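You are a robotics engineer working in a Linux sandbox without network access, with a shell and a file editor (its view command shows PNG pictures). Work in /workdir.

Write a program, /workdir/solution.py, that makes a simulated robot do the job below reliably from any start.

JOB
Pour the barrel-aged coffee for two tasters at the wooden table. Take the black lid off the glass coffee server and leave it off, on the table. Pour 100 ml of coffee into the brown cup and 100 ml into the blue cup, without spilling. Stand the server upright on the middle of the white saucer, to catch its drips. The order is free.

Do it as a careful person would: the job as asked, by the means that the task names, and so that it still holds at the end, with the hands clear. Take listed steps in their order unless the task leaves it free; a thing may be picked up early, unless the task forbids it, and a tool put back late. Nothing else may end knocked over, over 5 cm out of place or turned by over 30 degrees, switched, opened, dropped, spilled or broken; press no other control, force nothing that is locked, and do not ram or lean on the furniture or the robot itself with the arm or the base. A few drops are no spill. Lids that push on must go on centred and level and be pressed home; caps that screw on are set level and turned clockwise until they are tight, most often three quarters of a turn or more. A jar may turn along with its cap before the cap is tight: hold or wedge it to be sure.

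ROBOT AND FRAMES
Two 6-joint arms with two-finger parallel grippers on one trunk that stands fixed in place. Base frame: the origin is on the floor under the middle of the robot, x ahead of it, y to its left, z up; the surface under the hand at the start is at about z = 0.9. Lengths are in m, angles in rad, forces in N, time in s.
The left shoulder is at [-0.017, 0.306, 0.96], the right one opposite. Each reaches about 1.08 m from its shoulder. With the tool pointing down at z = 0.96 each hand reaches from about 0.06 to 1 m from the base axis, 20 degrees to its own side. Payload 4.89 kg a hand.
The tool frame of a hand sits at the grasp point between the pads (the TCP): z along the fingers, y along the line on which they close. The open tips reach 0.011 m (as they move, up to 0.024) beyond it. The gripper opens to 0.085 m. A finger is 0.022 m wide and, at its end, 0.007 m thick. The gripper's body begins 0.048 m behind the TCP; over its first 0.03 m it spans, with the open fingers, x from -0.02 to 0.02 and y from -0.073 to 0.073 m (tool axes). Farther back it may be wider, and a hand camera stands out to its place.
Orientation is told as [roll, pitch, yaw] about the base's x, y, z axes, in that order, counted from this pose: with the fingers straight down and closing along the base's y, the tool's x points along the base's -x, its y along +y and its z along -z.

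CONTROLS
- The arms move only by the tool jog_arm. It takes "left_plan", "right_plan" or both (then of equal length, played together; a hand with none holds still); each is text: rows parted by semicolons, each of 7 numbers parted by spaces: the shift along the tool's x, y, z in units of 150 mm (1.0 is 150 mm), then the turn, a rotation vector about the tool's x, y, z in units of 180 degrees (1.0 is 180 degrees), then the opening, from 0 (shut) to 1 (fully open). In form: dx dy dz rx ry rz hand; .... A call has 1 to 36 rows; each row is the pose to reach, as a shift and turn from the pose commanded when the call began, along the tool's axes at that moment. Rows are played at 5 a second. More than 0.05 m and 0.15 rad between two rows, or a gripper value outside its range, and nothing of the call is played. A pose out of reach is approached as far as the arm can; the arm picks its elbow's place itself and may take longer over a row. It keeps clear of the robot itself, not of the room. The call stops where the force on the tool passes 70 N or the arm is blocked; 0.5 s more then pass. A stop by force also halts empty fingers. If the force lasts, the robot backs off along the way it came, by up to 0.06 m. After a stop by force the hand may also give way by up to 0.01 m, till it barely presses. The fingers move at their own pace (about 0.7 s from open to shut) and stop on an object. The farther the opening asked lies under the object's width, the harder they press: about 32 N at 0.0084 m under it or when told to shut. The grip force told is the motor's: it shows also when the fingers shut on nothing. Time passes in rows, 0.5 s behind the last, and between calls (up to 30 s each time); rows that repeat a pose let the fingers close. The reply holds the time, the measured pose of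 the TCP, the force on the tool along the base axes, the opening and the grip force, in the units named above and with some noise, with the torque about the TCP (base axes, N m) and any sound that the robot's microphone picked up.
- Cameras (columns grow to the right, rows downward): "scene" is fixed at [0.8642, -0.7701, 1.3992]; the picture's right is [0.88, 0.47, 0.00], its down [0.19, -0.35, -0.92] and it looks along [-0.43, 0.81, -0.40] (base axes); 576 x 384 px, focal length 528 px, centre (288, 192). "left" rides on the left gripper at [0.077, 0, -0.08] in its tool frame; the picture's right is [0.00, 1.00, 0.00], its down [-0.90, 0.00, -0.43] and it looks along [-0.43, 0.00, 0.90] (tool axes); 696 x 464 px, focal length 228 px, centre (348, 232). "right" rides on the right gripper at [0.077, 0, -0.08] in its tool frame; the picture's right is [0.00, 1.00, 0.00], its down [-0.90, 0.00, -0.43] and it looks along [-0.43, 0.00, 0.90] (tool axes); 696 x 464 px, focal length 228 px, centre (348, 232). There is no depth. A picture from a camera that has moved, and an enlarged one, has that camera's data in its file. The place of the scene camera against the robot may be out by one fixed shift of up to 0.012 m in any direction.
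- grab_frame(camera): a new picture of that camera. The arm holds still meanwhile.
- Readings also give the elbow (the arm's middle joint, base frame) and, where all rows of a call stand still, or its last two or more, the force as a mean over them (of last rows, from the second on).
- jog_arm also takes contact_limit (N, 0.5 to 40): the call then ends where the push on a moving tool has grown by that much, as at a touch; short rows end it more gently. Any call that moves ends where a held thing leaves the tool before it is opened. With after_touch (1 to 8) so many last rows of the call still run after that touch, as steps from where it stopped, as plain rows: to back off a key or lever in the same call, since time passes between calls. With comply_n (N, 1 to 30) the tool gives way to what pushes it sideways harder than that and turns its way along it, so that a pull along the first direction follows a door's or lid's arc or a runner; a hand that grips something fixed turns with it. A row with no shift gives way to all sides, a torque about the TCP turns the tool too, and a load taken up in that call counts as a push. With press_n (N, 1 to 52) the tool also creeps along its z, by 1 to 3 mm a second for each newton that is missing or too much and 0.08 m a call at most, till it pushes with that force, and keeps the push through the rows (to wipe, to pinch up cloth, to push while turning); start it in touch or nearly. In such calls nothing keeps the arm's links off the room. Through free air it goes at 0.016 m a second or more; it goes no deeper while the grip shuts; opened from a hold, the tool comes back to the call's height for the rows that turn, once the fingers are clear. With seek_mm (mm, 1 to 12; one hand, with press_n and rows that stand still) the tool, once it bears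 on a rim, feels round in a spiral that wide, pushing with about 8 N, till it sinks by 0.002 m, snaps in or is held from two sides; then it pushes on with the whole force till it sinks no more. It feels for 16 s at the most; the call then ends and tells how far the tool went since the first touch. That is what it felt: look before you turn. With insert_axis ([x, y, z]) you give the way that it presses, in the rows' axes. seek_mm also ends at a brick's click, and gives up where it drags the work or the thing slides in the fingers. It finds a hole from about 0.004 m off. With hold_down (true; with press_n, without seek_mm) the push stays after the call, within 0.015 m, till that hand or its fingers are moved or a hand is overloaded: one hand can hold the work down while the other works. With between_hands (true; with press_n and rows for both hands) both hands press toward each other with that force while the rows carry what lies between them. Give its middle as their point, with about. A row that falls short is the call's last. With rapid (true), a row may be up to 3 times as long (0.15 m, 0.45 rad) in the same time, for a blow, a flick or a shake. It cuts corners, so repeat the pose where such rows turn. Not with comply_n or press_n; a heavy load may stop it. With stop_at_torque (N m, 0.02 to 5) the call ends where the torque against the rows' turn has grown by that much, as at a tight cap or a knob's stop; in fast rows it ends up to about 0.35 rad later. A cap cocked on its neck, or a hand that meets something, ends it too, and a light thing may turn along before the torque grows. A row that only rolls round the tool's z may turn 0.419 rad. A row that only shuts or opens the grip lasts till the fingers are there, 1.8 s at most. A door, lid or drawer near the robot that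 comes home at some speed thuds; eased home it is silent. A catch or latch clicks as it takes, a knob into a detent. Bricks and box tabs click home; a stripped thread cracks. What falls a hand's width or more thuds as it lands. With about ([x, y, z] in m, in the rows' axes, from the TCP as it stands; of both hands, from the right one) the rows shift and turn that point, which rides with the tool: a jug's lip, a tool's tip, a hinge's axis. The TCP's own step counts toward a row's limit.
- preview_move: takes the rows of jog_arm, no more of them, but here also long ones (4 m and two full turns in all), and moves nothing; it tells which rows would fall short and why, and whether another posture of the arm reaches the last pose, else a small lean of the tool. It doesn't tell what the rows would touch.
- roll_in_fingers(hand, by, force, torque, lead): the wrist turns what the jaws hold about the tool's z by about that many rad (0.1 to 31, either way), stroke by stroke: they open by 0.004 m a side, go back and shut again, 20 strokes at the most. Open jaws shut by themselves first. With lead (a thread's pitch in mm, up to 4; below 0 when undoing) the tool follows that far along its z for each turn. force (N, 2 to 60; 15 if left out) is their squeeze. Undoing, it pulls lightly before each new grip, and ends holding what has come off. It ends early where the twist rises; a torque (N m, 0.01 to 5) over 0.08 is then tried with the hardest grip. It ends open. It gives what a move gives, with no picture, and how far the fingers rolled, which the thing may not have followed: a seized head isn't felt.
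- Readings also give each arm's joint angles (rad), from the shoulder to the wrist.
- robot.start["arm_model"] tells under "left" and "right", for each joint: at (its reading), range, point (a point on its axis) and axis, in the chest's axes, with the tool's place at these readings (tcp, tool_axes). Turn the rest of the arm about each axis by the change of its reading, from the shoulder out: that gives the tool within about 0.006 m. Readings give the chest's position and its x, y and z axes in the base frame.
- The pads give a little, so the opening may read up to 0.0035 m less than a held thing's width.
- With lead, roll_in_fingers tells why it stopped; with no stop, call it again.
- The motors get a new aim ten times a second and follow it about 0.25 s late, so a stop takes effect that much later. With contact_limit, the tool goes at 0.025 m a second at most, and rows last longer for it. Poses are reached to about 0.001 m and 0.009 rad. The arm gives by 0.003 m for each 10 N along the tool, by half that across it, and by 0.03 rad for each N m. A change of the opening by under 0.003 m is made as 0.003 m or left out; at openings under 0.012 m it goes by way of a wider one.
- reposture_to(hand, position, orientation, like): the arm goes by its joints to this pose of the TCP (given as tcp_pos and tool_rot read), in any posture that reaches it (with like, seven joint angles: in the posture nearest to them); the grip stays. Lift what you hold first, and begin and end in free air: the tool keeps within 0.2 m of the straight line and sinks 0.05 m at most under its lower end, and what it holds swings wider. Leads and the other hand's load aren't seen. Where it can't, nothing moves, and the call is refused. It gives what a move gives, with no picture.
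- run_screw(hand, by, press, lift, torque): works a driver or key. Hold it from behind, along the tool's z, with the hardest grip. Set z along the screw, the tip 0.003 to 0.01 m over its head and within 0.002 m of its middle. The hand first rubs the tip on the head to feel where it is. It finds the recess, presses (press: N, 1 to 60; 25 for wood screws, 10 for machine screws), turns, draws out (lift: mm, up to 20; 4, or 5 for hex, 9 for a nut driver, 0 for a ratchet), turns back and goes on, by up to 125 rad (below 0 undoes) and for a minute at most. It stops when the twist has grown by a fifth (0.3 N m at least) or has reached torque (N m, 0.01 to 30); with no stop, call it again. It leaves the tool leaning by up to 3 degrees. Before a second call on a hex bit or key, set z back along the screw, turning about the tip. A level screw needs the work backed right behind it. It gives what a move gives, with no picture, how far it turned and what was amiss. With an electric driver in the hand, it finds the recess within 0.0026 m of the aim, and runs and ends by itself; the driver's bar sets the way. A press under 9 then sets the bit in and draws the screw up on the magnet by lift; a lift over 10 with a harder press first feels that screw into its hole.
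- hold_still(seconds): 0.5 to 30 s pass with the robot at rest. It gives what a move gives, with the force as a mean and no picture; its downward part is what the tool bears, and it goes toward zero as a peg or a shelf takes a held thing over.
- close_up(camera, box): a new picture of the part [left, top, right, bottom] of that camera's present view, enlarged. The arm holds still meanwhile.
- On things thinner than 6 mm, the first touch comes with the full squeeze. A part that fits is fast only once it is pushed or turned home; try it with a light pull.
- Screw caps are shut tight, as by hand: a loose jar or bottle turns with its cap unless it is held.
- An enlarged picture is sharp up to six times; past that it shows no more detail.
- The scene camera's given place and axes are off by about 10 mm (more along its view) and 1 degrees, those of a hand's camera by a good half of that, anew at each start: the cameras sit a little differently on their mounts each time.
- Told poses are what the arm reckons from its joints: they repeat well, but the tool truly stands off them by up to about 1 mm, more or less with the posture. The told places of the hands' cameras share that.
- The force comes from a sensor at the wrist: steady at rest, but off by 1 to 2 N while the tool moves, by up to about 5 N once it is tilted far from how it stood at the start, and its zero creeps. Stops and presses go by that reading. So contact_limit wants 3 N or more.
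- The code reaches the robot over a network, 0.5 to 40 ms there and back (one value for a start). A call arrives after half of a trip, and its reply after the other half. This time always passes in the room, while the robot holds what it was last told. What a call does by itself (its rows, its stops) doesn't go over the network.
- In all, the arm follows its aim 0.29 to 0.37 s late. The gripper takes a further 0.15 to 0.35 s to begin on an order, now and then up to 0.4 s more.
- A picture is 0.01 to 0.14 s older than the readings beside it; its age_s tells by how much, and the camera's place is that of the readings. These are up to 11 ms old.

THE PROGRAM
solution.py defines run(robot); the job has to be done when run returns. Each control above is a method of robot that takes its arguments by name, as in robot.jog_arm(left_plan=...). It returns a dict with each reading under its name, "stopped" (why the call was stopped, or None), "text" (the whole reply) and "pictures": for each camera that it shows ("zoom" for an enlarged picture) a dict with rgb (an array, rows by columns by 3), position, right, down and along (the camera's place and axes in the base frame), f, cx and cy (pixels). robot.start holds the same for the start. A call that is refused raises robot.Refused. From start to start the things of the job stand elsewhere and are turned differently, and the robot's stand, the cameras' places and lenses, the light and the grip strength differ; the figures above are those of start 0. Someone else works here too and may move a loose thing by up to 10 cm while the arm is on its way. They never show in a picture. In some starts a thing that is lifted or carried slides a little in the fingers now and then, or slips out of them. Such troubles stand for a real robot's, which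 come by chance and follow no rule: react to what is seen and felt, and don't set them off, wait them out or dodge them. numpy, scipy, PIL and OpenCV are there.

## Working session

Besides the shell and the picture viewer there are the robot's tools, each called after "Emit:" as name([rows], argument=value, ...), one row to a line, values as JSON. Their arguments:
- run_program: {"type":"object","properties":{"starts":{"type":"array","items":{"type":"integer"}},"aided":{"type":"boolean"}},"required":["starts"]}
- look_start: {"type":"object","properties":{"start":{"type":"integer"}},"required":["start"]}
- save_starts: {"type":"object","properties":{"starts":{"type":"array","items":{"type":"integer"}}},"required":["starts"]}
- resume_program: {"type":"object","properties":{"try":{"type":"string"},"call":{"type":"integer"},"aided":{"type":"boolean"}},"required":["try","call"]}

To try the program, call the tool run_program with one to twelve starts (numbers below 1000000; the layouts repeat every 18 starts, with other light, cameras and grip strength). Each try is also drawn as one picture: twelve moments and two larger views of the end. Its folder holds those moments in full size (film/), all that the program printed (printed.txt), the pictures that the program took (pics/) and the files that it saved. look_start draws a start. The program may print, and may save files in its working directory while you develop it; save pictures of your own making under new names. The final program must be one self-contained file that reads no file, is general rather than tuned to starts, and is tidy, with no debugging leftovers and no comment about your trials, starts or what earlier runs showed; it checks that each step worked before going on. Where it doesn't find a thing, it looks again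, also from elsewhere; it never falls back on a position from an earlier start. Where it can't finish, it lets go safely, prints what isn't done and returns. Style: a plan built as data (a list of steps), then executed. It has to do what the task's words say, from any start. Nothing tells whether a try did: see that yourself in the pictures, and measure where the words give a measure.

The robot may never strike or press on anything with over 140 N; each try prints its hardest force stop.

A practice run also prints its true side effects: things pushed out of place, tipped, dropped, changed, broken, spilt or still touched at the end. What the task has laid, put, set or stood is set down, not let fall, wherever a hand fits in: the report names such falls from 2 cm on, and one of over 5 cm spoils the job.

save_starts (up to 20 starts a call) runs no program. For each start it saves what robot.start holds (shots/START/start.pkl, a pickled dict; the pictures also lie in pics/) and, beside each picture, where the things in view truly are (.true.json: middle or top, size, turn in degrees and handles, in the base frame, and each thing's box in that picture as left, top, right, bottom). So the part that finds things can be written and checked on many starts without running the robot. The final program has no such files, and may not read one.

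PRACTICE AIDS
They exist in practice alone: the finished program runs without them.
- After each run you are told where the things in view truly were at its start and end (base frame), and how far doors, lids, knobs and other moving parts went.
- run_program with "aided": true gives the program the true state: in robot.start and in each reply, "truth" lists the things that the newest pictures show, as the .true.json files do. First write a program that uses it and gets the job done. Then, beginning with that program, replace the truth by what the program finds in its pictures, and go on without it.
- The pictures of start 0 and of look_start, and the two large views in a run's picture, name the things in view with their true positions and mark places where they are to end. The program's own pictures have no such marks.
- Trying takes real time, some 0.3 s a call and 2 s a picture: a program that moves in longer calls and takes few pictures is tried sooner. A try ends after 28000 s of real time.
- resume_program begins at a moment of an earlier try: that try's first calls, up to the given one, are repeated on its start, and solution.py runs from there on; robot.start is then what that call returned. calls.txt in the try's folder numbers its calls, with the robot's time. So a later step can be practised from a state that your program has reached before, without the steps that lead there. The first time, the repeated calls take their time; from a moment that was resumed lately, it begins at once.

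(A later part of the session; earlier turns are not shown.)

```bash
cd /workdir && wc -l src/*.py && cat src/a_geometry.py src/b_arm.py
```

```text
   97 src/a_geometry.py
  101 src/b_arm.py
  387 src/c_vision.py
  111 src/d_body.py
  198 src/e_planning.py
  603 src/f_job.py
   38 src/g_plan.py
 1535 total
"""Take the lid off a coffee server, pour 100 ml into each of two cups, stand the server on a saucer.

Lengths are in m, angles in rad, poses are 4x4 matrices in the base frame.
"""
import copy
import itertools
import math
from dataclasses import dataclass, field, replace
from functools import cached_property, lru_cache

import cv2
import numpy as np
from scipy import ndimage
from scipy.optimize import least_squares
from scipy.spatial.transform import Rotation

rad = np.radians
X, Y, Z = np.eye(3)
HANDS = ("left", "right")
TABLE_Z = 0.9


class Trouble(Exception):
    """A step has not worked; it may be tried again."""


class NoWay(Trouble):
    """No clear way was found; the arm is in free air."""


class Bump(Trouble):
    """An arm has run into something."""


# ---------------------------------------------------------------- geometry

def vec(x, y, z):
    return np.stack(np.broadcast_arrays(x, y, z), -1).astype(float)


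def norm(v):
    return np.linalg.norm(v, axis=-1)


def unit(v):
    return v / np.maximum(norm(v), 1e-12)[..., None]


def dot(a, b):
    return (a * b).sum(-1)


def heading(azimuth):
    return vec(np.cos(azimuth), np.sin(azimuth), 0)


def wrap(angle):
    return (angle + np.pi) % (2 * np.pi) - np.pi


def pose(position=(0, 0, 0), axes=np.eye(3)):
    position = np.asarray(position, float)
    out = np.zeros(np.broadcast_shapes(position.shape[:-1], axes.shape[:-2]) + (4, 4))
    out[..., :3, :3], out[..., :3, 3], out[..., 3, 3] = axes, position, 1
    return out


def turn(axis, angle):
    vectors = np.asarray(angle, float)[..., None] * axis
    axes = Rotation.from_rotvec(vectors.reshape(-1, 3)).as_matrix()
    return pose(axes=axes.reshape(vectors.shape[:-1] + (3, 3)))


def nudge(six):
    """The pose for a shift and a rotation vector."""
    return pose(six[:3], Rotation.from_rotvec(six[3:]).as_matrix())


def offset(a, b):
    """The shift and the rotation vector from pose a to pose b, in a's axes."""
    step = np.linalg.inv(a) @ b
    return np.concatenate([step[..., :3, 3], Rotation.from_matrix(step[..., :3, :3]).as_rotvec()], -1)


def apply(frame, points):
    return points @ np.swapaxes(frame[..., :3, :3], -1, -2) + frame[..., None, :3, 3]


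def combos(*values):
    """Every combination of the values, as one flat array for each argument."""
    return [a.ravel() for a in np.meshgrid(*values, indexing="ij")]


def between(a, b, count):
    return np.array([a @ nudge(offset(a, b) * t) for t in np.linspace(0, 1, count)])


# ---------------------------------------------------------------- the arms
# Joints are the six that move. The left arm is the mirror image of the right one.

SHOULDER = np.array([0.06, -0.42, 0.96])
UPPER_ARM, FOREARM, WRIST_SIDE, WRIST_LINK, TOOL_LENGTH = 0.425, 0.392, 0.134, 0.1, 0.242
JOINT_LOW = np.array([-0.5, -0.85, 0.1, -1.13, -2.5, -3.03])
JOINT_HIGH = np.array([2.0, 1.6, 2.8, 4.7, 2.5, 3.03])
MIRROR = {"left": np.array([1, -1, 1]), "right": np.array([1, 1, 1])}
FULL_OPENING = 0.085
FINGERS_DOWN = pose(axes=np.diag([-1.0, 1.0, -1.0]))
CAMERA_MOUNT = pose([0.077, 0, -0.08], Rotation.from_euler("zy", [90, -25.5], degrees=True).as_matrix())

# Resting joints for the two postures of the wrist: +1 suits a steep hand, -1 a level one.
REST = {1: np.array([-0.3, -0.45, 1.55, 1.1, 1.57, 0.0]),
        -1: np.array([-0.3, -0.45, 1.55, -0.6, -1.57, 0.0])}
CROSSING = {wrist: np.array([-0.3, -0.45, 1.55, 0.3, 0.35 * wrist, 0.0]) for wrist in REST}
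JOINT_SPREAD = np.array([0.3, 0.3, 0.35, 0.5, 0.5, 0.7])

# Balls (x, y, z, radius) that cover the hand in its tool frame, with the fingers shut.
HAND_BALLS = np.array([
    [0, 0, -0.255, 0.046], [0, 0, -0.21, 0.044], [0, 0, -0.165, 0.044], [0, 0, -0.125, 0.042],
    [0.085, 0, -0.095, 0.027], [0.055, 0, -0.115, 0.015], [-0.044, 0, -0.118, 0.022],
    [-0.044, 0, -0.098, 0.022], [0, 0, -0.085, 0.034], [0, 0.04, -0.062, 0.022], [0, -0.04, -0.062, 0.022],
    [0, 0.022, -0.03, 0.018], [0, -0.022, -0.03, 0.018], [0, 0, 0.006, 0.019], [0, 0, 0.006, 0.019]])
FINGER_TRAVEL = np.outer([0] * 9 + [0.15, -0.15, 0.4, -0.4, 0.5, -0.5], Y)  # of these balls, for each m of opening
LIMB_RADII = np.repeat([0.056, 0.058, 0.04, 0.05, 0.067, 0.044], [7, 3, 7, 1, 1, 6])
ARM_RADII = np.concatenate([LIMB_RADII, HAND_BALLS[:, 3]])


def skeleton(q):
    """Elbow, three wrist points, the arm plane's normal and the tool's x and z, for a right arm."""
    q0, q1, q2, q3, q4, q5 = np.moveaxis(q, -1, 0)[..., None]
    out, normal = heading(q0[..., 0]), heading(q0[..., 0] + np.pi / 2)
    link = np.cos(q1 + q2 - q3) * out - np.sin(q1 + q2 - q3) * Z
    elbow = SHOULDER + UPPER_ARM * (np.sin(q1) * out + np.cos(q1) * Z)
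    wrist1 = elbow + FOREARM * (np.sin(q1 + q2) * out + np.cos(q1 + q2) * Z)
    wrist2 = wrist1 + WRIST_SIDE * normal
    z = np.cos(q4) * normal + np.sin(q4) * np.cross(normal, link)
    x = -np.cos(q5) * link - np.sin(q5) * np.cross(z, link)
    return elbow, wrist1, wrist2, wrist2 + WRIST_LINK * link, normal, x, z


def forward(hand, q):
    *_, wrist3, _, x, z = (v * MIRROR[hand] for v in skeleton(q))
    return pose(wrist3 + TOOL_LENGTH * z, np.stack([x, np.cross(z, x), z], -1))


def joint_room(q):
    """How far the joints are from their limits and from the wrist's singular posture."""
    return np.minimum(np.minimum(q - JOINT_LOW, JOINT_HIGH - q).min(-1), np.abs(q[..., 4]) - 0.25)


def within_range(q, wrist):
    return np.where(((joint_room(q) > 0) & (q[..., 4] * wrist > 0))[..., None], q, np.nan)


def inverse(hand, wrist, tool):
    """Joints for tool poses in one posture of the wrist; NaN where they are out of reach."""
    x, z, tcp = (tool[..., :3, i] * MIRROR[hand] for i in (0, 2, 3))
    wrist3 = tcp - TOOL_LENGTH * z - SHOULDER
    with np.errstate(invalid="ignore", divide="ignore"):
        q0 = np.arctan2(wrist3[..., 1], wrist3[..., 0]) - np.arcsin(WRIST_SIDE / norm(wrist3[..., :2]))
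        out, normal = heading(q0), heading(q0 + np.pi / 2)
        q4 = wrist * np.arccos(dot(z, normal))
        link = np.cross(z, normal) / np.sin(q4)[..., None]
        q5 = np.arctan2(-dot(x, np.cross(z, link)), -dot(x, link))
        wrist1 = wrist3 - WRIST_LINK * link
        ahead, high = dot(wrist1, out), wrist1[..., 2]
        q2 = np.arccos((ahead ** 2 + high ** 2 - UPPER_ARM ** 2 - FOREARM ** 2) / (2 * UPPER_ARM * FOREARM))
        q1 = np.arctan2(ahead, high) - np.arctan2(FOREARM * np.sin(q2), UPPER_ARM + FOREARM * np.cos(q2))
        q3 = wrap(q1 + q2 - np.arctan2(dot(link, out), link[..., 2])) + np.pi / 2
    return within_range(np.stack([q0, q1, q2, q3, q4, q5], -1), wrist)


def arm_balls(hand, q, opening):
    """Centres of the balls that cover an arm, matching ARM_RADII."""
    elbow, wrist1, wrist2, wrist3, normal, _, _ = skeleton(q)
    limbs = [(SHOULDER + 0.138 * normal, elbow + 0.138 * normal, 7),
             (elbow + 0.02 * normal, elbow + 0.14 * normal, 3),
             (elbow + 0.007 * normal, wrist1 + 0.007 * normal, 9),
             (wrist1 - 0.012 * normal, wrist2 - 0.035 * normal, 3),
             (wrist2 - 0.15 * (wrist3 - wrist2), wrist3, 3)]
    centres = np.concatenate([np.linspace(a, b, n, axis=-2) for a, b, n in limbs], -2) * MIRROR[hand]
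    return np.concatenate([centres, apply(forward(hand, q), HAND_BALLS[:, :3] + opening * FINGER_TRAVEL)], -2)


def ball_gap(centres, radii, others, other_radii):
    """The narrowest gap between two sets of balls."""
    squares = (dot(centres, centres)[..., None] + dot(others, others)[..., None, :]
               - 2 * centres @ np.swapaxes(others, -1, -2))
    return (np.sqrt(np.maximum(squares, 0)) - radii[:, None] - other_radii).min((-2, -1))


def post_gap(centres, radii, posts):
    """The narrowest gap between balls and upright cylinders (x, y, radius, top)."""
    aside = norm(centres[..., None, :2] - posts[:, :2]) - posts[:, 2]
    above = centres[..., None, 2] - posts[:, 3]
    gap = np.hypot(np.maximum(aside, 0), np.maximum(above, 0)) + np.minimum(np.maximum(aside, above), 0)
    return (gap - radii[:, None]).min((-2, -1))
```

```bash
cd /workdir && cat src/c_vision.py
```

```text
# ---------------------------------------------------------------- the things
# Each has its frame at the middle of its foot. The server's x points to its handle.

CUP_RADIUS, CUP_HEIGHT = 0.0495, 0.058
SAUCER_RADIUS, SAUCER_HEIGHT = 0.0745, 0.019
COLLAR_OUTSIDE, COLLAR_INSIDE, COLLAR_LOW, COLLAR_HIGH = 0.0434, 0.0412, 0.085, 0.1074
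KNOB_RADIUS, KNOB_LAID = 0.0228, 0.02
TUBE_RADIUS = 0.0046
HANDLE = np.array([[0.0592, 0, 0.1088], [0.0678, 0, 0.1018], [0.0745, 0, 0.0898], [0.0772, 0, 0.0779],
                   [0.0791, 0, 0.062], [0.077, 0, 0.0505], [0.0705, 0, 0.0418]])
# Inside of a cup: height, radius and the millilitres that wet the wall up to there.
CUP_WALL = np.array([[0.006, 0.022, 0], [0.011, 0.031, 8], [0.017, 0.0352, 27], [0.02, 0.0368, 39],
                     [0.026, 0.0399, 66], [0.032, 0.0422, 97.5], [0.038, 0.0437, 131], [0.053, 0.0457, 225]])
RIMS = {"cup": (CUP_RADIUS, CUP_HEIGHT), "saucer": (SAUCER_RADIUS, SAUCER_HEIGHT)}

# Corners of an open finger's pad, along its outline in the hand's camera.
PAD_CORNERS = np.array([[0.0087, 0.05, 0.0105], [0.0087, 0.0425, 0.0105], [-0.011, 0.0427, 0.0105],
                        [-0.011, 0.0427, -0.02]])

HOOKED = pose([0.0765, 0, 0.08])  # where the fingers hold the handle

# How far a fit may move a thing along and about its own axes.
SLIDING = np.array([0.03, 0.03, 0, 0, 0, 0])
TURNING = np.array([0.03, 0.03, 0, 0, 0, 0.3])
IN_HAND = np.array([0.003, 0, 0.004, 0.15, 0.1, 0.15])
RIM_PLAY = np.array([0.03, 0.03, 0.005, 0, 0, 0])
MOUNT_PLAY = np.array([0.005, 0.005, 0.005, 0.01, 0.01, 0.01])


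def standing(x, y, azimuth=0.0, z=TABLE_Z):
    return pose(vec(x, y, z)) @ turn(Z, azimuth)


def azimuth_of(frame):
    return math.atan2(frame[1, 0], frame[0, 0])


def upright(frame, z):
    return standing(*frame[:2, 3], azimuth_of(frame), z)


def circle(radius, height, eye, count=72):
    """Points of a level circle and, for each, the way out of its outline as seen from eye."""
    out = heading(np.linspace(0, 2 * np.pi, count, endpoint=False))
    points = radius * out + height * Z
    across = unit(np.cross(points - eye, np.cross(Z, out)))
    return points, across * np.sign(dot(across, out))[:, None]


def tube(line, radius, eye, count=24):
    """The same for both flanks of a tube along a line."""
    at = np.linspace(0, len(line) - 1, count)
    middle, tangent = (np.stack([np.interp(at, np.arange(len(line)), c) for c in a.T], -1)
                       for a in (line, np.gradient(line, axis=0)))
    across = unit(np.cross(tangent, middle - eye))
    across = np.concatenate([across, -across])
    return np.tile(middle, (2, 1)) + radius * across, across


def finger_outline(eye):
    """The same for the pads of the open fingers, in the tool's frame."""
    points, across = [], []
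    for side, (start, end) in itertools.product((1, -1), zip(PAD_CORNERS, PAD_CORNERS[1:])):
        line = np.linspace(start, end, 12)[2:-2] * (1, side, 1)
        points.append(line)
        across.append(side * unit(np.cross(line - eye, line[1] - line[0])))
    return np.concatenate(points), np.concatenate(across)


def outline(kind, eye):
    """The outline by which a thing is measured, in its own frame."""
    if kind == "fingers":
        return finger_outline(eye)
    if kind in RIMS:
        return circle(*RIMS[kind], eye)
    if kind == "lid":
        return circle(KNOB_RADIUS, KNOB_LAID, eye)
    parts = [tube(HANDLE, TUBE_RADIUS, eye)] if kind == "server" else []
    for height, side in ((COLLAR_HIGH, 1), (COLLAR_LOW, -1)):
        for radius, outward in ((COLLAR_OUTSIDE, 1), (COLLAR_INSIDE, -1)):
            points, across = circle(radius, height, eye)
            shows = dot(points[:, :2], points[:, :2] - eye[:2]) * side * outward > 0
            parts.append((points[shows], outward * across[shows]))
    return tuple(np.concatenate(p) for p in zip(*parts))


# ---------------------------------------------------------------- pictures

def ramp(value, low, high):
    return np.clip((value - low) / (high - low), 0, 1).astype(np.float32)


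def pooled(maps, doubt):
    """Mean of the maps that know a cell, drawn toward zero where few do."""
    return np.nansum(maps, 0) / (np.isfinite(maps).sum(0) + doubt)


class View:
    """A picture with its camera. mounts holds the corrections found for the cameras' told places."""

    def __init__(self, camera, picture, mounts, opening=None, wood_colour=None):
        self.camera, self.mounts, self.opening = camera, mounts, opening
        self.rgb = np.asarray(picture["rgb"], np.float32)
        self.f, self.centre = picture["f"], np.array([picture["cx"], picture["cy"]])
        axes = np.column_stack([picture[k] for k in ("right", "down", "along")])
        self.told = pose(picture["position"], Rotation.from_matrix(axes).as_matrix())
        if wood_colour is None:
            r, g, b = np.moveaxis(self.rgb, -1, 0)
            warm = (r > 80) & (g < r) & (g > 0.55 * r) & (b < 0.62 * r)
            wood_colour = np.median(self.rgb[warm], axis=0) if warm.sum() > 500 else np.array([190, 140, 60])
        self.wood_colour = wood_colour

    @property
    def frame(self):
        return self.told @ nudge(self.mounts[self.camera])

    @property
    def eye(self):
        return self.frame[:3, 3]

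    def project(self, points):
        local = (points - self.eye) @ self.frame[:3, :3]
        depth = np.where(local[..., 2:] > 0.01, local[..., 2:], np.nan)
        return self.centre + self.f * local[..., :2] / depth

    @cached_property
    def open_sight(self):
        """Where the picture is not covered by its own hand."""
        rows, columns = np.indices(self.rgb.shape[:2])
        if self.opening is None:
            return np.ones(rows.shape, bool)
        aside = np.abs(columns - self.centre[0]) - 2100 * self.opening / 2
        below = rows - (236 + 32 * (self.opening / FULL_OPENING) ** 2)
        fingers = (below > 0) & (aside > -26) & (aside < 36 + np.maximum(0.8 * below, 2.4 * below - 70))
        return ~fingers & (rows < 375)

    def sample(self, image, points, own_hand=False):
        """Values of an image of this view at points in space; NaN where these are out of sight."""
        pixels = np.nan_to_num(self.project(points) - 0.5, nan=-9).astype(np.float32)
        source = np.where(self.open_sight | own_hand, image, np.nan).astype(np.float32)
        return cv2.remap(source, pixels, None, cv2.INTER_LINEAR, borderValue=np.nan)

    @cached_property
    def tone(self):
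        """Log of each colour, relative to the table's wood."""
        return np.log((cv2.GaussianBlur(self.rgb, (0, 0), 0.7) + 8) / (self.wood_colour + 8))

    @cached_property
    def pale(self):
        return ramp(self.tone[..., 2] - self.tone[..., 0], 0.3, 0.6) * ramp(self.tone[..., 2], 0.1, 0.4)

    @cached_property
    def dark(self):
        return ramp(self.tone[..., 0], -0.6, -1.1)

    @cached_property
    def green(self):
        red, green, blue = np.moveaxis(self.tone, -1, 0)
        return ramp(green - red, 0.55, 0.75) * ramp(blue - green, 1.0, 0.8)

    @cached_property
    def wood(self):
        red, green, blue = np.moveaxis(self.tone, -1, 0)
        return ramp(blue - red, 0.62, 0.45) * ramp(red, -0.8, -0.55) * ramp(np.abs(green - red), 0.25, 0.15)


@dataclass
class Edges:
    """Found edges: each says that a point of the thing lies in a plane through the camera."""
    view: View
    points: np.ndarray
    planes: np.ndarray
    share: float

    def misses(self, frame, mount=None):
        """By how many pixels the outline of a thing at frame lies outside each edge."""
        camera = self.view.frame if mount is None else self.view.told @ nudge(mount)
        local = apply(np.linalg.inv(camera) @ frame, self.points)
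        return dot(self.planes, local) / norm(local) * min(self.view.f, 600)


def find_edges(view, kind, frame, reach):
    """Search the outline of a thing, expected at frame, up to reach across."""
    own, across = outline(kind, apply(np.linalg.inv(frame), view.eye[None])[0])
    points, across = apply(frame, own), across @ frame[:3, :3].T
    step = 0.4 * np.median(norm(points - view.eye)) / view.f
    count = int(reach / step) + 4
    lines = points[:, None] + across[:, None] * step * np.arange(-count, count + 1)[:, None]
    red, _, blue = np.moveaxis(view.rgb, -1, 0)
    image = red - blue if kind == "fingers" else -blue if kind in RIMS else red  # darker on the thing than round it
    profile = view.sample(image, lines, kind == "fingers") / view.wood_colour[0]
    seen = np.isfinite(profile).all(1)
    rise = ndimage.gaussian_filter1d(np.nan_to_num(profile), 1.5, order=1, mode="nearest")
    peaks = np.where(rise[:, 1:-1] >= np.maximum(rise[:, :-2], rise[:, 2:]), rise[:, 1:-1], 0)
    best = np.argmax(peaks * np.hanning(4 * count - 1)[count:-count], 1) + 1
    before, peak, after = (rise[np.arange(len(best)), best + k] for k in (-1, 0, 1))
    good = seen & (peaks[np.arange(len(best)), best - 1] > 0.018)
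    fine = 0.5 * (before - after) / np.minimum(before - 2 * peak + after, -1e-9)
    rays = unit(points + across * (step * (best + fine - count))[:, None] - view.eye)
    planes = unit(across - dot(across, rays)[:, None] * rays) @ view.frame[:3, :3]
    return Edges(view, own[good], planes[good], good.mean())


def fit_outline(views, kind, frame, reaches=(0.01, 0.004, 0.002), play=SLIDING, pivot=np.eye(4)):
    """Move a thing onto its edges. Gives its frame and, for the best view, the share of edges that agree."""
    free = play > 0
    for reach in reaches:
        found = [find_edges(v, kind, frame, reach) for v in views]

        def moved(p, start=frame):
            return start @ pivot @ nudge(np.diag(play)[:, free] @ p) @ np.linalg.inv(pivot)

        def misses(p):
            return np.concatenate([e.misses(moved(p)) for e in found] + [p])

        frame = moved(least_squares(misses, np.zeros(free.sum()), loss="cauchy", f_scale=250 * reach).x)
    return frame, max(e.share * np.mean(np.abs(e.misses(frame)) < 1.0) if e.share else 0.0 for e in found)


def handle_azimuth(views, frame):
    """The way that the server's handle points, and how clearly it shows."""
    azimuths = rad(np.arange(0, 360, 2))
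    frames = standing(*frame[:2, 3], azimuths, frame[2, 3])
    line = apply(frames, np.concatenate([HANDLE[1:-1], (HANDLE[1:-2] + HANDLE[2:-1]) / 2]))
    contrasts = []
    for view in views:
        across = unit(np.cross(apply(frames, HANDLE[[4]]) - apply(frames, HANDLE[[1]]), line - view.eye))
        on, *beside = (view.sample(view.tone[..., 0], line + k * across) for k in (0, 0.01, -0.01))
        contrast = (np.clip(np.maximum(*beside) - on, 0, 0.6) + np.clip(np.minimum(*beside) - on, -0.3, 0.6)
                    - np.clip(on + 1.2, 0, 0.8))
        contrasts.append(np.where(np.isfinite(contrast).mean(1) > 0.5, pooled(contrast.T, 0.1), np.nan))
    score = pooled(contrasts, 0.15 * len(views))
    return azimuths[np.argmax(score)], score.max()


def fit_standing(views, frame):
    """Like fit_outline, for the standing server with its handle any way round."""
    frame, _ = fit_outline(views, "collar", frame, (0.012, 0.005))
    azimuth, clarity = handle_azimuth(views, frame)
    frame, share = fit_outline(views, "server", standing(*frame[:2, 3], azimuth, frame[2, 3]), (0.006, 0.002), TURNING)
    return frame, share * (clarity > 0.3)


def fit_held(view, frame):
    """Like fit_outline, for the server that may have swung about its handle."""
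    swings = [HOOKED @ turn(X, roll) @ turn(Z, yaw) @ np.linalg.inv(HOOKED)
              for roll, yaw in itertools.product(rad([0, -12, 12]), repeat=2)]
    fits = [fit_outline([view], "collar", frame @ swing, (0.01, 0.004, 0.002), IN_HAND, HOOKED) for swing in swings]
    return max(fits, key=lambda fit: fit[1] - 2 * norm(offset(frame @ HOOKED, fit[0] @ HOOKED)[:3]))


def coffee_in(view, cup):
    """The millilitres in a cup, from how high the coffee reaches on its far wall."""
    cup, share = fit_outline([view], "cup", cup, (0.006, 0.002, 0.001), RIM_PLAY)
    heights = np.arange(CUP_WALL[-1, 0], CUP_WALL[0, 0], -0.0001)
    radii = np.interp(heights, *CUP_WALL.T[:2])
    away = np.arctan2(*(cup[:3, 3] - view.eye)[1::-1])
    wall = cup[:3, 3] + heading(away + rad(np.arange(-60, 61, 2)))[:, None] * radii[:, None] + heights[:, None] * Z
    shade = view.sample(view.rgb[..., 1], wall)
    white = shade[:, :30].mean(1)
    usable = (white > 0.55 * view.wood_colour[1]) & np.isfinite(shade).all(1)
    if share < 0.4 or usable.sum() < 15:
        raise Trouble("the inside of the cup is not in sight")
    rays = view.eye - wall
    exits = wall + rays * ((CUP_HEIGHT - heights) / rays[..., 2])[..., None]
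    hidden = norm(exits[..., :2] - cup[:2, 3]) > CUP_RADIUS - 0.004
    profile = np.ma.median(np.ma.array(shade / white[:, None], mask=hidden)[usable], 0).filled(1)
    if profile.min() > 0.35:
        return 0.0
    dry = max(np.argmax(profile <= 0.35) - 45, 0)  # on the wall above the meniscus
    level = heights[dry + np.argmax(profile[dry:] < 0.75 * profile[dry])]
    return float(np.interp(level, *CUP_WALL.T[::2]))


# ---------------------------------------------------------------- searching the table

CELL = 0.004
GRID = np.stack(np.meshgrid(np.arange(0.1, 1.3, CELL), np.arange(-0.65, 0.65, CELL), indexing="ij"), -1)


def layer(height):
    return vec(GRID[..., 0], GRID[..., 1], TABLE_Z + height)


def ring_mean(values, inner, outer):
    """Mean of a grid over a ring round each cell; NaN where less than 60 % of the ring is known."""
    span = np.arange(-int(outer / CELL), int(outer / CELL) + 1) * CELL
    distance = np.hypot(*np.meshgrid(span, span))
    ring = ((distance >= inner) & (distance <= outer)).astype(np.float32)
    known = cv2.filter2D(np.isfinite(values).astype(np.float32), -1, ring, borderType=cv2.BORDER_CONSTANT)
    total = cv2.filter2D(np.nan_to_num(values), -1, ring, borderType=cv2.BORDER_CONSTANT)
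    return np.where(known > 0.6 * ring.sum(), total / np.maximum(known, 1), np.nan)


def likeness(view, kind):
    """For each cell, how much the view looks as if the thing stood there."""
    if kind in RIMS:
        radius, height = RIMS[kind]
        pale = view.sample(view.pale, layer(height))
        return ring_mean(pale, radius - 0.011, radius - 0.002) - ring_mean(pale, radius + 0.004, radius + 0.014)
    if kind == "lid":
        dark = view.sample(view.dark, layer(KNOB_LAID))
        return ring_mean(dark, 0, KNOB_RADIUS - 0.002) - 2 * ring_mean(dark, 0.047, 0.06)
    collar = view.sample(view.dark, layer(0.1))
    return (ring_mean(collar, 0.034, 0.043) + ring_mean(view.sample(view.dark, layer(0.015)), 0, 0.05)) / 2 \
        - 0.8 * ring_mean(collar, 0.085, 0.11)


def search(views, kind, count=1, slack=0.0, allowed=True):
    """The likeliest places of a thing, as (x, y) and likeness."""
    size = 2 * int(slack / CELL) + 1
    maps = [likeness(v, kind) for v in views]
    maps = [np.where(np.isfinite(m), ndimage.maximum_filter(np.nan_to_num(m, nan=-1), size), np.nan) for m in maps]
    score = ndimage.gaussian_filter(pooled(maps, 0.15 * len(views)), 0.8) * allowed
    places = []
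    for _ in range(count):
        best = np.unravel_index(np.argmax(score), score.shape)
        places.append((GRID[best], score[best]))
        score = np.where(norm(GRID - GRID[best]) < 0.09, 0, score)
    return places


def finger_edges(views):
    """The tool's pose and the edges of its open fingers, from one hand's views merged for the most wood behind."""
    merged, pictures = copy.copy(views[0]), np.array([view.rgb for view in views])
    merged.rgb = np.take_along_axis(pictures, (pictures[..., :1] - pictures[..., 2:]).argmax(0)[None], 0)[0]
    tool = merged.told @ np.linalg.inv(CAMERA_MOUNT)
    seen, share = fit_outline([merged], "fingers", tool, (0.013, 0.008, 0.004, 0.002), MOUNT_PLAY)
    return [(tool, find_edges(merged, "fingers", seen, 0.003))] if share > 0.7 else []


def calibrate(views, things, mounts):
    """Fit the cameras' true mounts to their own open fingers and to round things (kind, frame) on the table."""
    fingers = [found for hand in HANDS for found in finger_edges([v for v in views if v.camera == hand])]
    frames = [frame for _, frame in things]
    for reach in (0.004, 0.0025):
        rims = []
        for view, (i, (kind, _)) in itertools.product(views, enumerate(things)):
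            seen, share = fit_outline([view], kind, frames[i], (0.02, 0.008, reach))
            if share > 0.6 and norm(seen[:2, 3] - frames[i][:2, 3]) < 5 * reach + 0.005:
                rims.append((i, find_edges(view, kind, seen, reach)))

        def misses(p):
            mount, blur = dict(zip(HANDS, p[:12].reshape(2, 6))), dict(zip(HANDS, 100 * p[12:16].reshape(2, 2)))
            places = standing(*p[16:].reshape(-1, 2).T)
            return np.concatenate(
                [e.misses(places[i], mount[e.view.camera]) - blur[e.view.camera][0] for i, e in rims]
                + [2 * (e.misses(tool, mount[e.view.camera]) - blur[e.view.camera][1]) for tool, e in fingers]
                + [six / MOUNT_PLAY for six in mount.values()] + list(blur.values()))

        start = np.concatenate([mounts[hand] for hand in HANDS] + [np.zeros(4)] + [f[:2, 3] for f in frames])
        fit = least_squares(misses, start, loss="soft_l1", f_scale=0.4, x_scale=0.01).x
        mounts.update(zip(HANDS, fit[:12].reshape(2, 6)))
        frames = standing(*fit[16:].reshape(-1, 2).T)


def spot(views, kind, allowed=True, guesses=()):
    """The frame of a thing that the views show within the allowed cells, or None."""
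    if kind == "server":
        places = [standing(*xy) for xy, _ in search(views, kind, 4, allowed=allowed)]
        fits = [fit_standing(views, frame) for frame in (*places, *guesses)]
    else:
        fits = [fit_outline(views, kind, standing(*xy)) for xy, score in search(views, kind, allowed=allowed)
                if score > 0.35]
    frame, share = max(fits, key=lambda fit: fit[1], default=(None, 0))
    return frame if share > 0.33 else None


def find_bag(views):
    """Where the tall green coffee bag stands, or None: below its green, a column that hides the wood."""
    green = pooled([ring_mean(v.sample(v.green, layer(0.16)), 0, 0.04) for v in views], 0.15 * len(views))
    if green.max() < 0.08:
        return None
    solid = sum(pooled([ring_mean(1 - v.sample(v.wood, layer(height)), 0, 0.04) for v in views], 0.3)
                for height in (0.02, 0.06, 0.1, 0.14, 0.17))
    return GRID[np.unravel_index(np.argmax(solid * (green > 0.4 * green.max())), green.shape)]


def bare_table(views):
    """The cells where most views show bare wood."""
    return pooled([v.sample(v.wood, layer(0)) for v in views], 0.3) > 0.45


def cells_near(frame, distance):
    return norm(GRID - frame[:2, 3]) < distance
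```

```bash
cd /workdir && cat src/d_body.py src/e_planning.py
```

```text
# ---------------------------------------------------------------- the robot's controls

ROW_UNITS = np.repeat([0.15, np.pi], 3)
BRISK, CALM, SLOW = np.array([0.035, 0.11]), np.array([0.02, 0.06]), np.array([0.005, 0.02])  # m and rad a row


def row_count(steps, pace):
    return np.maximum(norm(steps[..., :3]) / pace[0], norm(steps[..., 3:]) / pace[1])


class Body:
    """The robot in terms of poses, joints and views."""

    def __init__(self, robot):
        self.robot, self.readings = robot, dict(robot.start)
        self.opening = {hand: min(self.width(hand), FULL_OPENING) for hand in HANDS}
        self.mounts = {hand: np.zeros(6) for hand in HANDS}
        self.wood_colour = {}

    def call(self, control, **arguments):
        try:
            reply = getattr(self.robot, control)(**arguments)
        except self.robot.Refused as refusal:
            raise Trouble(f"{control} was refused: {refusal}") from None
        self.readings.update(reply)
        return reply

    def joints(self, hand):
        return np.delete(self.readings[f"{hand}_joint angles"], 2)

    def wrist(self, hand):
        return 1 if self.joints(hand)[4] > 0 else -1

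    def width(self, hand):
        return self.readings[f"{hand}_gripper_width"]

    def tool(self, hand):
        axes = Rotation.from_euler("xyz", self.readings[f"{hand}_tool_rot"]).as_matrix()
        return pose(self.readings[f"{hand}_tcp_pos"], axes) @ FINGERS_DOWN

    def jog(self, hand, steps, rest=2, touch=None):
        """Play steps from the commanded pose and rest at the last. Tells whether a touch ended them."""
        rows = np.column_stack([steps / ROW_UNITS, np.full(len(steps), self.opening[hand] / FULL_OPENING)])
        rows = [" ".join(f"{value:.5f}" for value in row) for row in rows]
        arguments = {f"{hand}_plan": ";".join(rows + rows[-1:] * rest)}
        if steps.any() and "fall short" in self.call("preview_move", **arguments)["text"]:
            raise NoWay(f"the {hand} arm would fall short")
        if touch:
            arguments["contact_limit"] = touch
        stopped = self.call("jog_arm", **arguments)["stopped"]
        if not stopped or touch and "as much as was asked" in stopped:
            return bool(stopped)
        raise Trouble(stopped) if "left the tool" in stopped else Bump(stopped)

    def follow(self, hand, path, pace, touch=None):
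        """Move through a chain of tool poses. Tells whether a touch ended the move."""
        path = np.concatenate([self.tool(hand)[None], path])
        length = np.concatenate([[0], np.cumsum(row_count(offset(path[:-1], path[1:]), pace))])
        marks = np.linspace(0, length[-1], int(length[-1]) + 2)[1:]
        index, part = np.divmod(np.interp(marks, length, np.arange(len(path))).clip(0, len(path) - 1.0001), 1)
        rows = np.array([path[i] @ nudge(offset(path[i], path[i + 1]) * t) for i, t in zip(index.astype(int), part)])
        for chunk in np.array_split(rows, math.ceil(len(rows) / min(34, int(3 / pace[1])))):
            if self.jog(hand, offset(self.tool(hand), chunk), touch=touch):
                return True
            if norm(offset(self.tool(hand), chunk[-1])[:3]) > 0.02:
                raise Bump(f"the {hand} arm fell short of its aim")
        return False

    def line(self, hand, target, pace=CALM, touch=None):
        return self.follow(hand, between(self.tool(hand), target, 8)[1:], pace, touch)

    def shift(self, hand, by, pace=CALM, touch=None):
        return self.line(hand, pose(by) @ self.tool(hand), pace, touch)

    def settle(self, hand, target):
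        """Take out what a long move has left of error."""
        if row_count(offset(self.tool(hand), target), np.array([0.001, 0.012])) > 1:
            self.line(hand, target)

    def grip(self, hand, opening):
        """Move the fingers and give the width at which they end."""
        self.opening[hand] = opening
        self.jog(hand, np.zeros((1, 6)), rest=4)
        return self.width(hand)

    def wait(self, seconds):
        self.call("hold_still", seconds=seconds)

    def reposture(self, hand, q):
        tool = forward(hand, q)
        orientation = Rotation.from_matrix((tool @ FINGERS_DOWN)[:3, :3]).as_euler("xyz")
        self.call("reposture_to", hand=hand, position=tool[:3, 3].tolist(), orientation=orientation.tolist(),
                  like=np.insert(q, 2, 0).tolist())
        if np.abs(self.joints(hand) - q).max() > 0.2:
            raise Trouble(f"the {hand} wrist did not turn over")

    def look(self, hand):
        picture = self.call("grab_frame", camera=hand)["pictures"][hand]
        return View(hand, picture, self.mounts, self.width(hand), self.wood_colour.get(hand))

    def zoom(self, view, point, radius):
        """A new, enlarged picture of the surroundings of a point that a view shows."""
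        middle = view.project(point)
        extent = np.abs(view.project(point + radius * view.frame[:3, :2].T) - middle).max()
        half = np.array([1.5, 1]) * max(extent, 39)
        middle = np.clip(middle, half, 2 * view.centre - half)
        box = np.concatenate([middle - half, middle + half]).round().astype(int).tolist()
        picture = self.call("close_up", camera=view.camera, box=box)["pictures"]["zoom"]
        return View(view.camera, picture, self.mounts, None, view.wood_colour)


# ---------------------------------------------------------------- finding room and ways

TABLE_POST = (10.2, 0.0, 10.0, TABLE_Z + 0.015)  # as high as the flat things on it
POLE_POST = (0.03, 0.0, 0.05, 2.0)
SERVER_BALLS = np.array([[*(0.045 * heading(a) + 0.018 * Z), 0.019] for a in rad(np.arange(0, 360, 45))]
                        + [[0, 0, 0.05, 0.052], [0, 0, 0.09, 0.047]])
ENOUGH, AMPLE = 0.008, 0.04  # gaps to plan with
REGRIP, HOPELESS = 0.3, 99  # Choices are weighed by risks: that of a new grip on the server, that of a dead end.
SAUCER, TABLE = 2, 3  # where the server may stop, besides the cups 0 and 1
LEVEL = pose(axes=np.array([[0.0, 0, 1], [0, -1, 0], [1, 0, 0]]))  # fingers along x, camera on top
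LOOK_BACK = pose(axes=np.column_stack([Y, -Z, -X]))  # an upright camera that looks along -x
STAND_OFF = 0.07  # from where a hand measures the handle
LIP = np.array([-0.052, 0, 0.119])
POUR_TILTS = rad([0, 25, 40, 50, 60, 70, 80, 92])
LIP_HEIGHTS = np.array([0.21, 0.18, 0.145, 0.12, 0.103, 0.093, 0.09, 0.09])
AZIMUTHS = rad(np.arange(0, 360, 10))


def other(hand):
    return HANDS[hand == "left"]


def up(height):
    return pose(height * Z)


def back(distance):
    return pose(-distance * Z)


def tightness(ease):
    """The risk of working with so little room."""
    return np.where(ease > 0.003, 8 * np.maximum(AMPLE - ease, 0) + 150 * np.maximum(ENOUGH - ease, 0), np.inf)


def covering(hand, q, opening, grip=None):
    """Centres and radii of the balls round an arm, and round the server if it is held with grip."""
    centres = arm_balls(hand, q, opening)
    if grip is None:
        return centres, ARM_RADII
    server = apply(forward(hand, q) @ np.linalg.inv(grip), SERVER_BALLS[:, :3])
    return np.concatenate([centres, server], -2), np.concatenate([ARM_RADII, SERVER_BALLS[:, 3]])


@dataclass
class Space:
    """What one arm has to keep clear of."""
    hand: str
    posts: np.ndarray
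    centres: np.ndarray
    radii: np.ndarray
    opening: float = 0.01

    def gap(self, q, grip=None):
        """The narrowest gap for each set of joints; -1 where they are out of reach."""
        reachable = np.isfinite(q[..., 0])
        gaps = np.full(reachable.shape, -1.0)
        if reachable.any():
            centres, radii = covering(self.hand, q[reachable], self.opening, grip)
            gaps[reachable] = np.minimum.reduce([
                post_gap(centres[:, 1:], radii[1:], self.posts),
                ball_gap(centres, radii, self.centres, self.radii) - 0.015,
                ball_gap(centres[:, 27:], radii[27:], centres[:, :17], radii[:17]) - 0.008,
                ball_gap(centres[:, 19:27], radii[19:27], centres[:, :7], radii[:7])])
        return gaps

    def ease(self, q, grip=None):
        """Like gap, but also small where a joint is near its limit."""
        return np.fmin(self.gap(q, grip), ENOUGH + 0.12 * (joint_room(q) - 0.1))

    def chain_ease(self, chains, grip=None):
        """The least ease along each chain of joints; below zero where a chain breaks."""
        ease = np.where((np.abs(np.diff(chains, axis=-2)) < 0.9).all((-2, -1)), 1.0, -1.0)
        for q in np.moveaxis(chains, -2, 0):
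            ease[ease > 0] = np.minimum(ease[ease > 0], self.ease(q[ease > 0], grip))
        return ease

    def route(self, start, goal, joints, spread, grip=None):
        """A clear chain of joints from start to goal, both given as parameters of the function joints."""
        end_gaps = self.gap(joints(np.array([start, goal])), grip)
        random = np.random.default_rng(0)

        def clear(a, b, margin):
            path = np.linspace(*np.broadcast_arrays(a, b), 30, axis=-2)
            needed = np.minimum.reduce([gap - 0.003 + 0.025 * norm((path - end) / spread)
                                        for gap, end in zip(end_gaps, (start, goal))])
            q = joints(path)
            smooth = (np.abs(np.diff(q, axis=-2)) < 0.5).all((-2, -1))
            return smooth & (self.gap(q, grip) > np.minimum(needed, margin)).all(-1)

        for margin, scale in ((0.035, 0.0), (0.035, 0.5), (0.03, 1.2), (0.012, 0.7), (0.012, 2.0)):
            count = 80 if scale else 1
            outs, ins = (end + scale * spread * random.normal(size=(count, len(start))) for end in (start, goal))
            outs, ins = outs[clear(start, outs, margin)], ins[clear(ins, goal, margin)]
            pairs = random.permutation(np.column_stack(combos(np.arange(len(outs)), np.arange(len(ins)))))[:200]
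            ways = np.stack(np.broadcast_arrays(start, outs[pairs[:, 0]], ins[pairs[:, 1]], goal), 1)
            ways = ways[clear(ways[:, 1], ways[:, 2], margin)]
            if len(ways):
                way = ways[np.argmin(norm(np.diff(ways, axis=1) / spread).sum(1))]
                return joints(np.concatenate([np.linspace(a, b, 30) for a, b in zip(way, way[1:])]))
        raise NoWay(f"no clear way for the {self.hand} arm")


@dataclass(frozen=True)
class Hold:
    """A way to hold the server: an arm, its wrist's posture and the tool's pose in the server's frame."""
    hand: str
    wrist: int
    grip: np.ndarray
    stages: tuple  # (opening, distance short of the grip): the fingers go in, and shut, stage by stage
    risk: float

    def joints(self, frames, before=np.eye(4)):
        return inverse(self.hand, self.wrist, frames @ self.grip @ before)

    def ease_standing(self, space, frames):
        """How freely the hand comes to, and lifts, the server that stands at frames."""
        return space.chain_ease(np.stack([self.joints(up(lift) @ frames, back(distance))
                                          for lift, distance in itertools.product((0, 0.04), (0, STAND_OFF))], -2))

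    def branch(self, q):
        """Numbers the ranges of joints (0 to 2) between which the wrist cannot carry the server upright."""
        half_turns = np.round(np.nan_to_num(q[..., 5]) / np.pi)
        passes_over = (half_turns == 1) & (self.wrist == 1 and self.grip[2, 2] < -0.3)
        return np.where(passes_over, 1, half_turns + 1).astype(int)


def hook(hand, wrist, side, pitch, slant):
    """One finger through the handle's ring and one outside it. The thin tips centre the ring for the thicker rest."""
    depth = 0.004 + 0.012 * pitch
    grip = HOOKED @ turn(Y, -rad(10)) @ turn(Z, side * (np.pi / 2 + slant)) @ turn(Y, pitch) @ LEVEL @ back(depth)
    risk = (np.interp(pitch, rad([0, 8, 16, 23, 30]), [0.02, 0, 0.02, 0.12, 0.5])
            + np.interp(slant, rad([0, 12, 18, 24]), [0, 0.08, 0.3, 0.9]))
    return Hold(hand, wrist, grip, ((0.021, 0.018 - depth), (0.0145, 0)), risk)


def pinch(hand, tilt, roll):
    """The handle's flanks between the fingers, from above: enough to slide the server, not to lift it."""
    grip = pose([0.074, 0, 0.096]) @ turn(Y, tilt) @ FINGERS_DOWN @ turn(Z, roll) @ back(0.014)
    return Hold(hand, 1, grip, ((0.03, 0),), 0.1 * abs(tilt))


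# A steep hook does not go deep into the ring, and in a slanted one the ring tends to turn off the finger.
HOOKS = [hook(*way) for way in
         itertools.product(HANDS, (1, -1), (1, -1), rad([0, 8, 16, 23, 30]), rad([0, 12, 18, 24]))]
PINCHES = [pinch(*way) for way in itertools.product(HANDS, rad([-25, -12, 0, 12, 25]), (0, np.pi))]


def beside_cup(cup, azimuth, lift):
    """The upright server's frame before it pours into a cup, with its handle toward azimuth."""
    lip = vec(*cup[:2, 3], TABLE_Z + LIP_HEIGHTS[0] + lift) + 0.02 * heading(azimuth)
    return pose(lip) @ turn(Z, azimuth) @ pose(-LIP)


def tilted(frame, tilts):
    """The server's frames as it tips from frame, with its lip sinking straight down."""
    sink = LIP_HEIGHTS[0] - np.interp(tilts, POUR_TILTS, LIP_HEIGHTS)
    return frame[..., None, :, :] @ pose(LIP - sink[:, None] * Z) @ turn(Y, -tilts) @ pose(-LIP)


def next_goals(goals):
    return [goal for goal in goals if goal != SAUCER] or goals


def outlook(risks, stops, goals):
    """For each hold (row) and stop (column): the least risk of meeting all goals if the server goes there next."""
    totals = np.full(risks.shape, np.inf)
    for goal in next_goals(goals):
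        rest = [g for g in goals if g != goal]
        after = outlook(risks, stops, rest).min(1, keepdims=True) if rest else 0
        totals = np.where(stops == goal, risks + after, totals)
    for _ in range(3):
        taken_anew = (risks + totals.min(1, keepdims=True)).min(0)
        totals = np.where(stops == TABLE, risks + REGRIP + taken_anew.clip(max=HOPELESS), totals)
    return totals


@lru_cache(16)
def viewpoints(hand, *point):
    """Joints at which a hand's camera has a point in its picture, shuffled; the camera's places; their costs."""
    grid = combos(rad(np.arange(0, 360, 20)), rad([36, 47, 58, 69]), [0.25, 0.33, 0.43, 0.55],
                  rad([0, 90, 180, 270]), np.arange(4), (1, -1))
    azimuth, elevation, distance, roll, aim, wrist = grid
    aside, down = rad([[0, 32, -32, 0], [0, 10, 10, 28]])[:, aim]
    cameras = (pose(point) @ turn(Z, azimuth) @ turn(Y, -elevation) @ pose(distance[:, None] * X)
               @ LOOK_BACK @ turn(Z, roll) @ turn(X, -down) @ turn(Y, aside))
    q = inverse(hand, wrist, cameras @ np.linalg.inv(CAMERA_MOUNT))
    cost = 0.06 * distance + 0.03 * np.abs(elevation - rad(50)) + 0.005 * (aim > 0)
    chosen = np.random.default_rng(0).permutation(np.flatnonzero(joint_room(q) > 0.25))
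    return q[chosen], cameras[chosen, :3, 3], cost[chosen]


def in_sight(eyes, points, centres, radii):
    """For each eye, the share of the points that no ball hides."""
    rays, balls = points - eyes[:, None], centres - eyes[:, None]
    along = unit(rays) @ np.swapaxes(balls, 1, 2)
    hides = (dot(balls, balls)[:, None] - along ** 2 < radii ** 2) & (along > 0) & (along < norm(rays)[..., None])
    return 1 - hides.any(-1).mean(-1)
```

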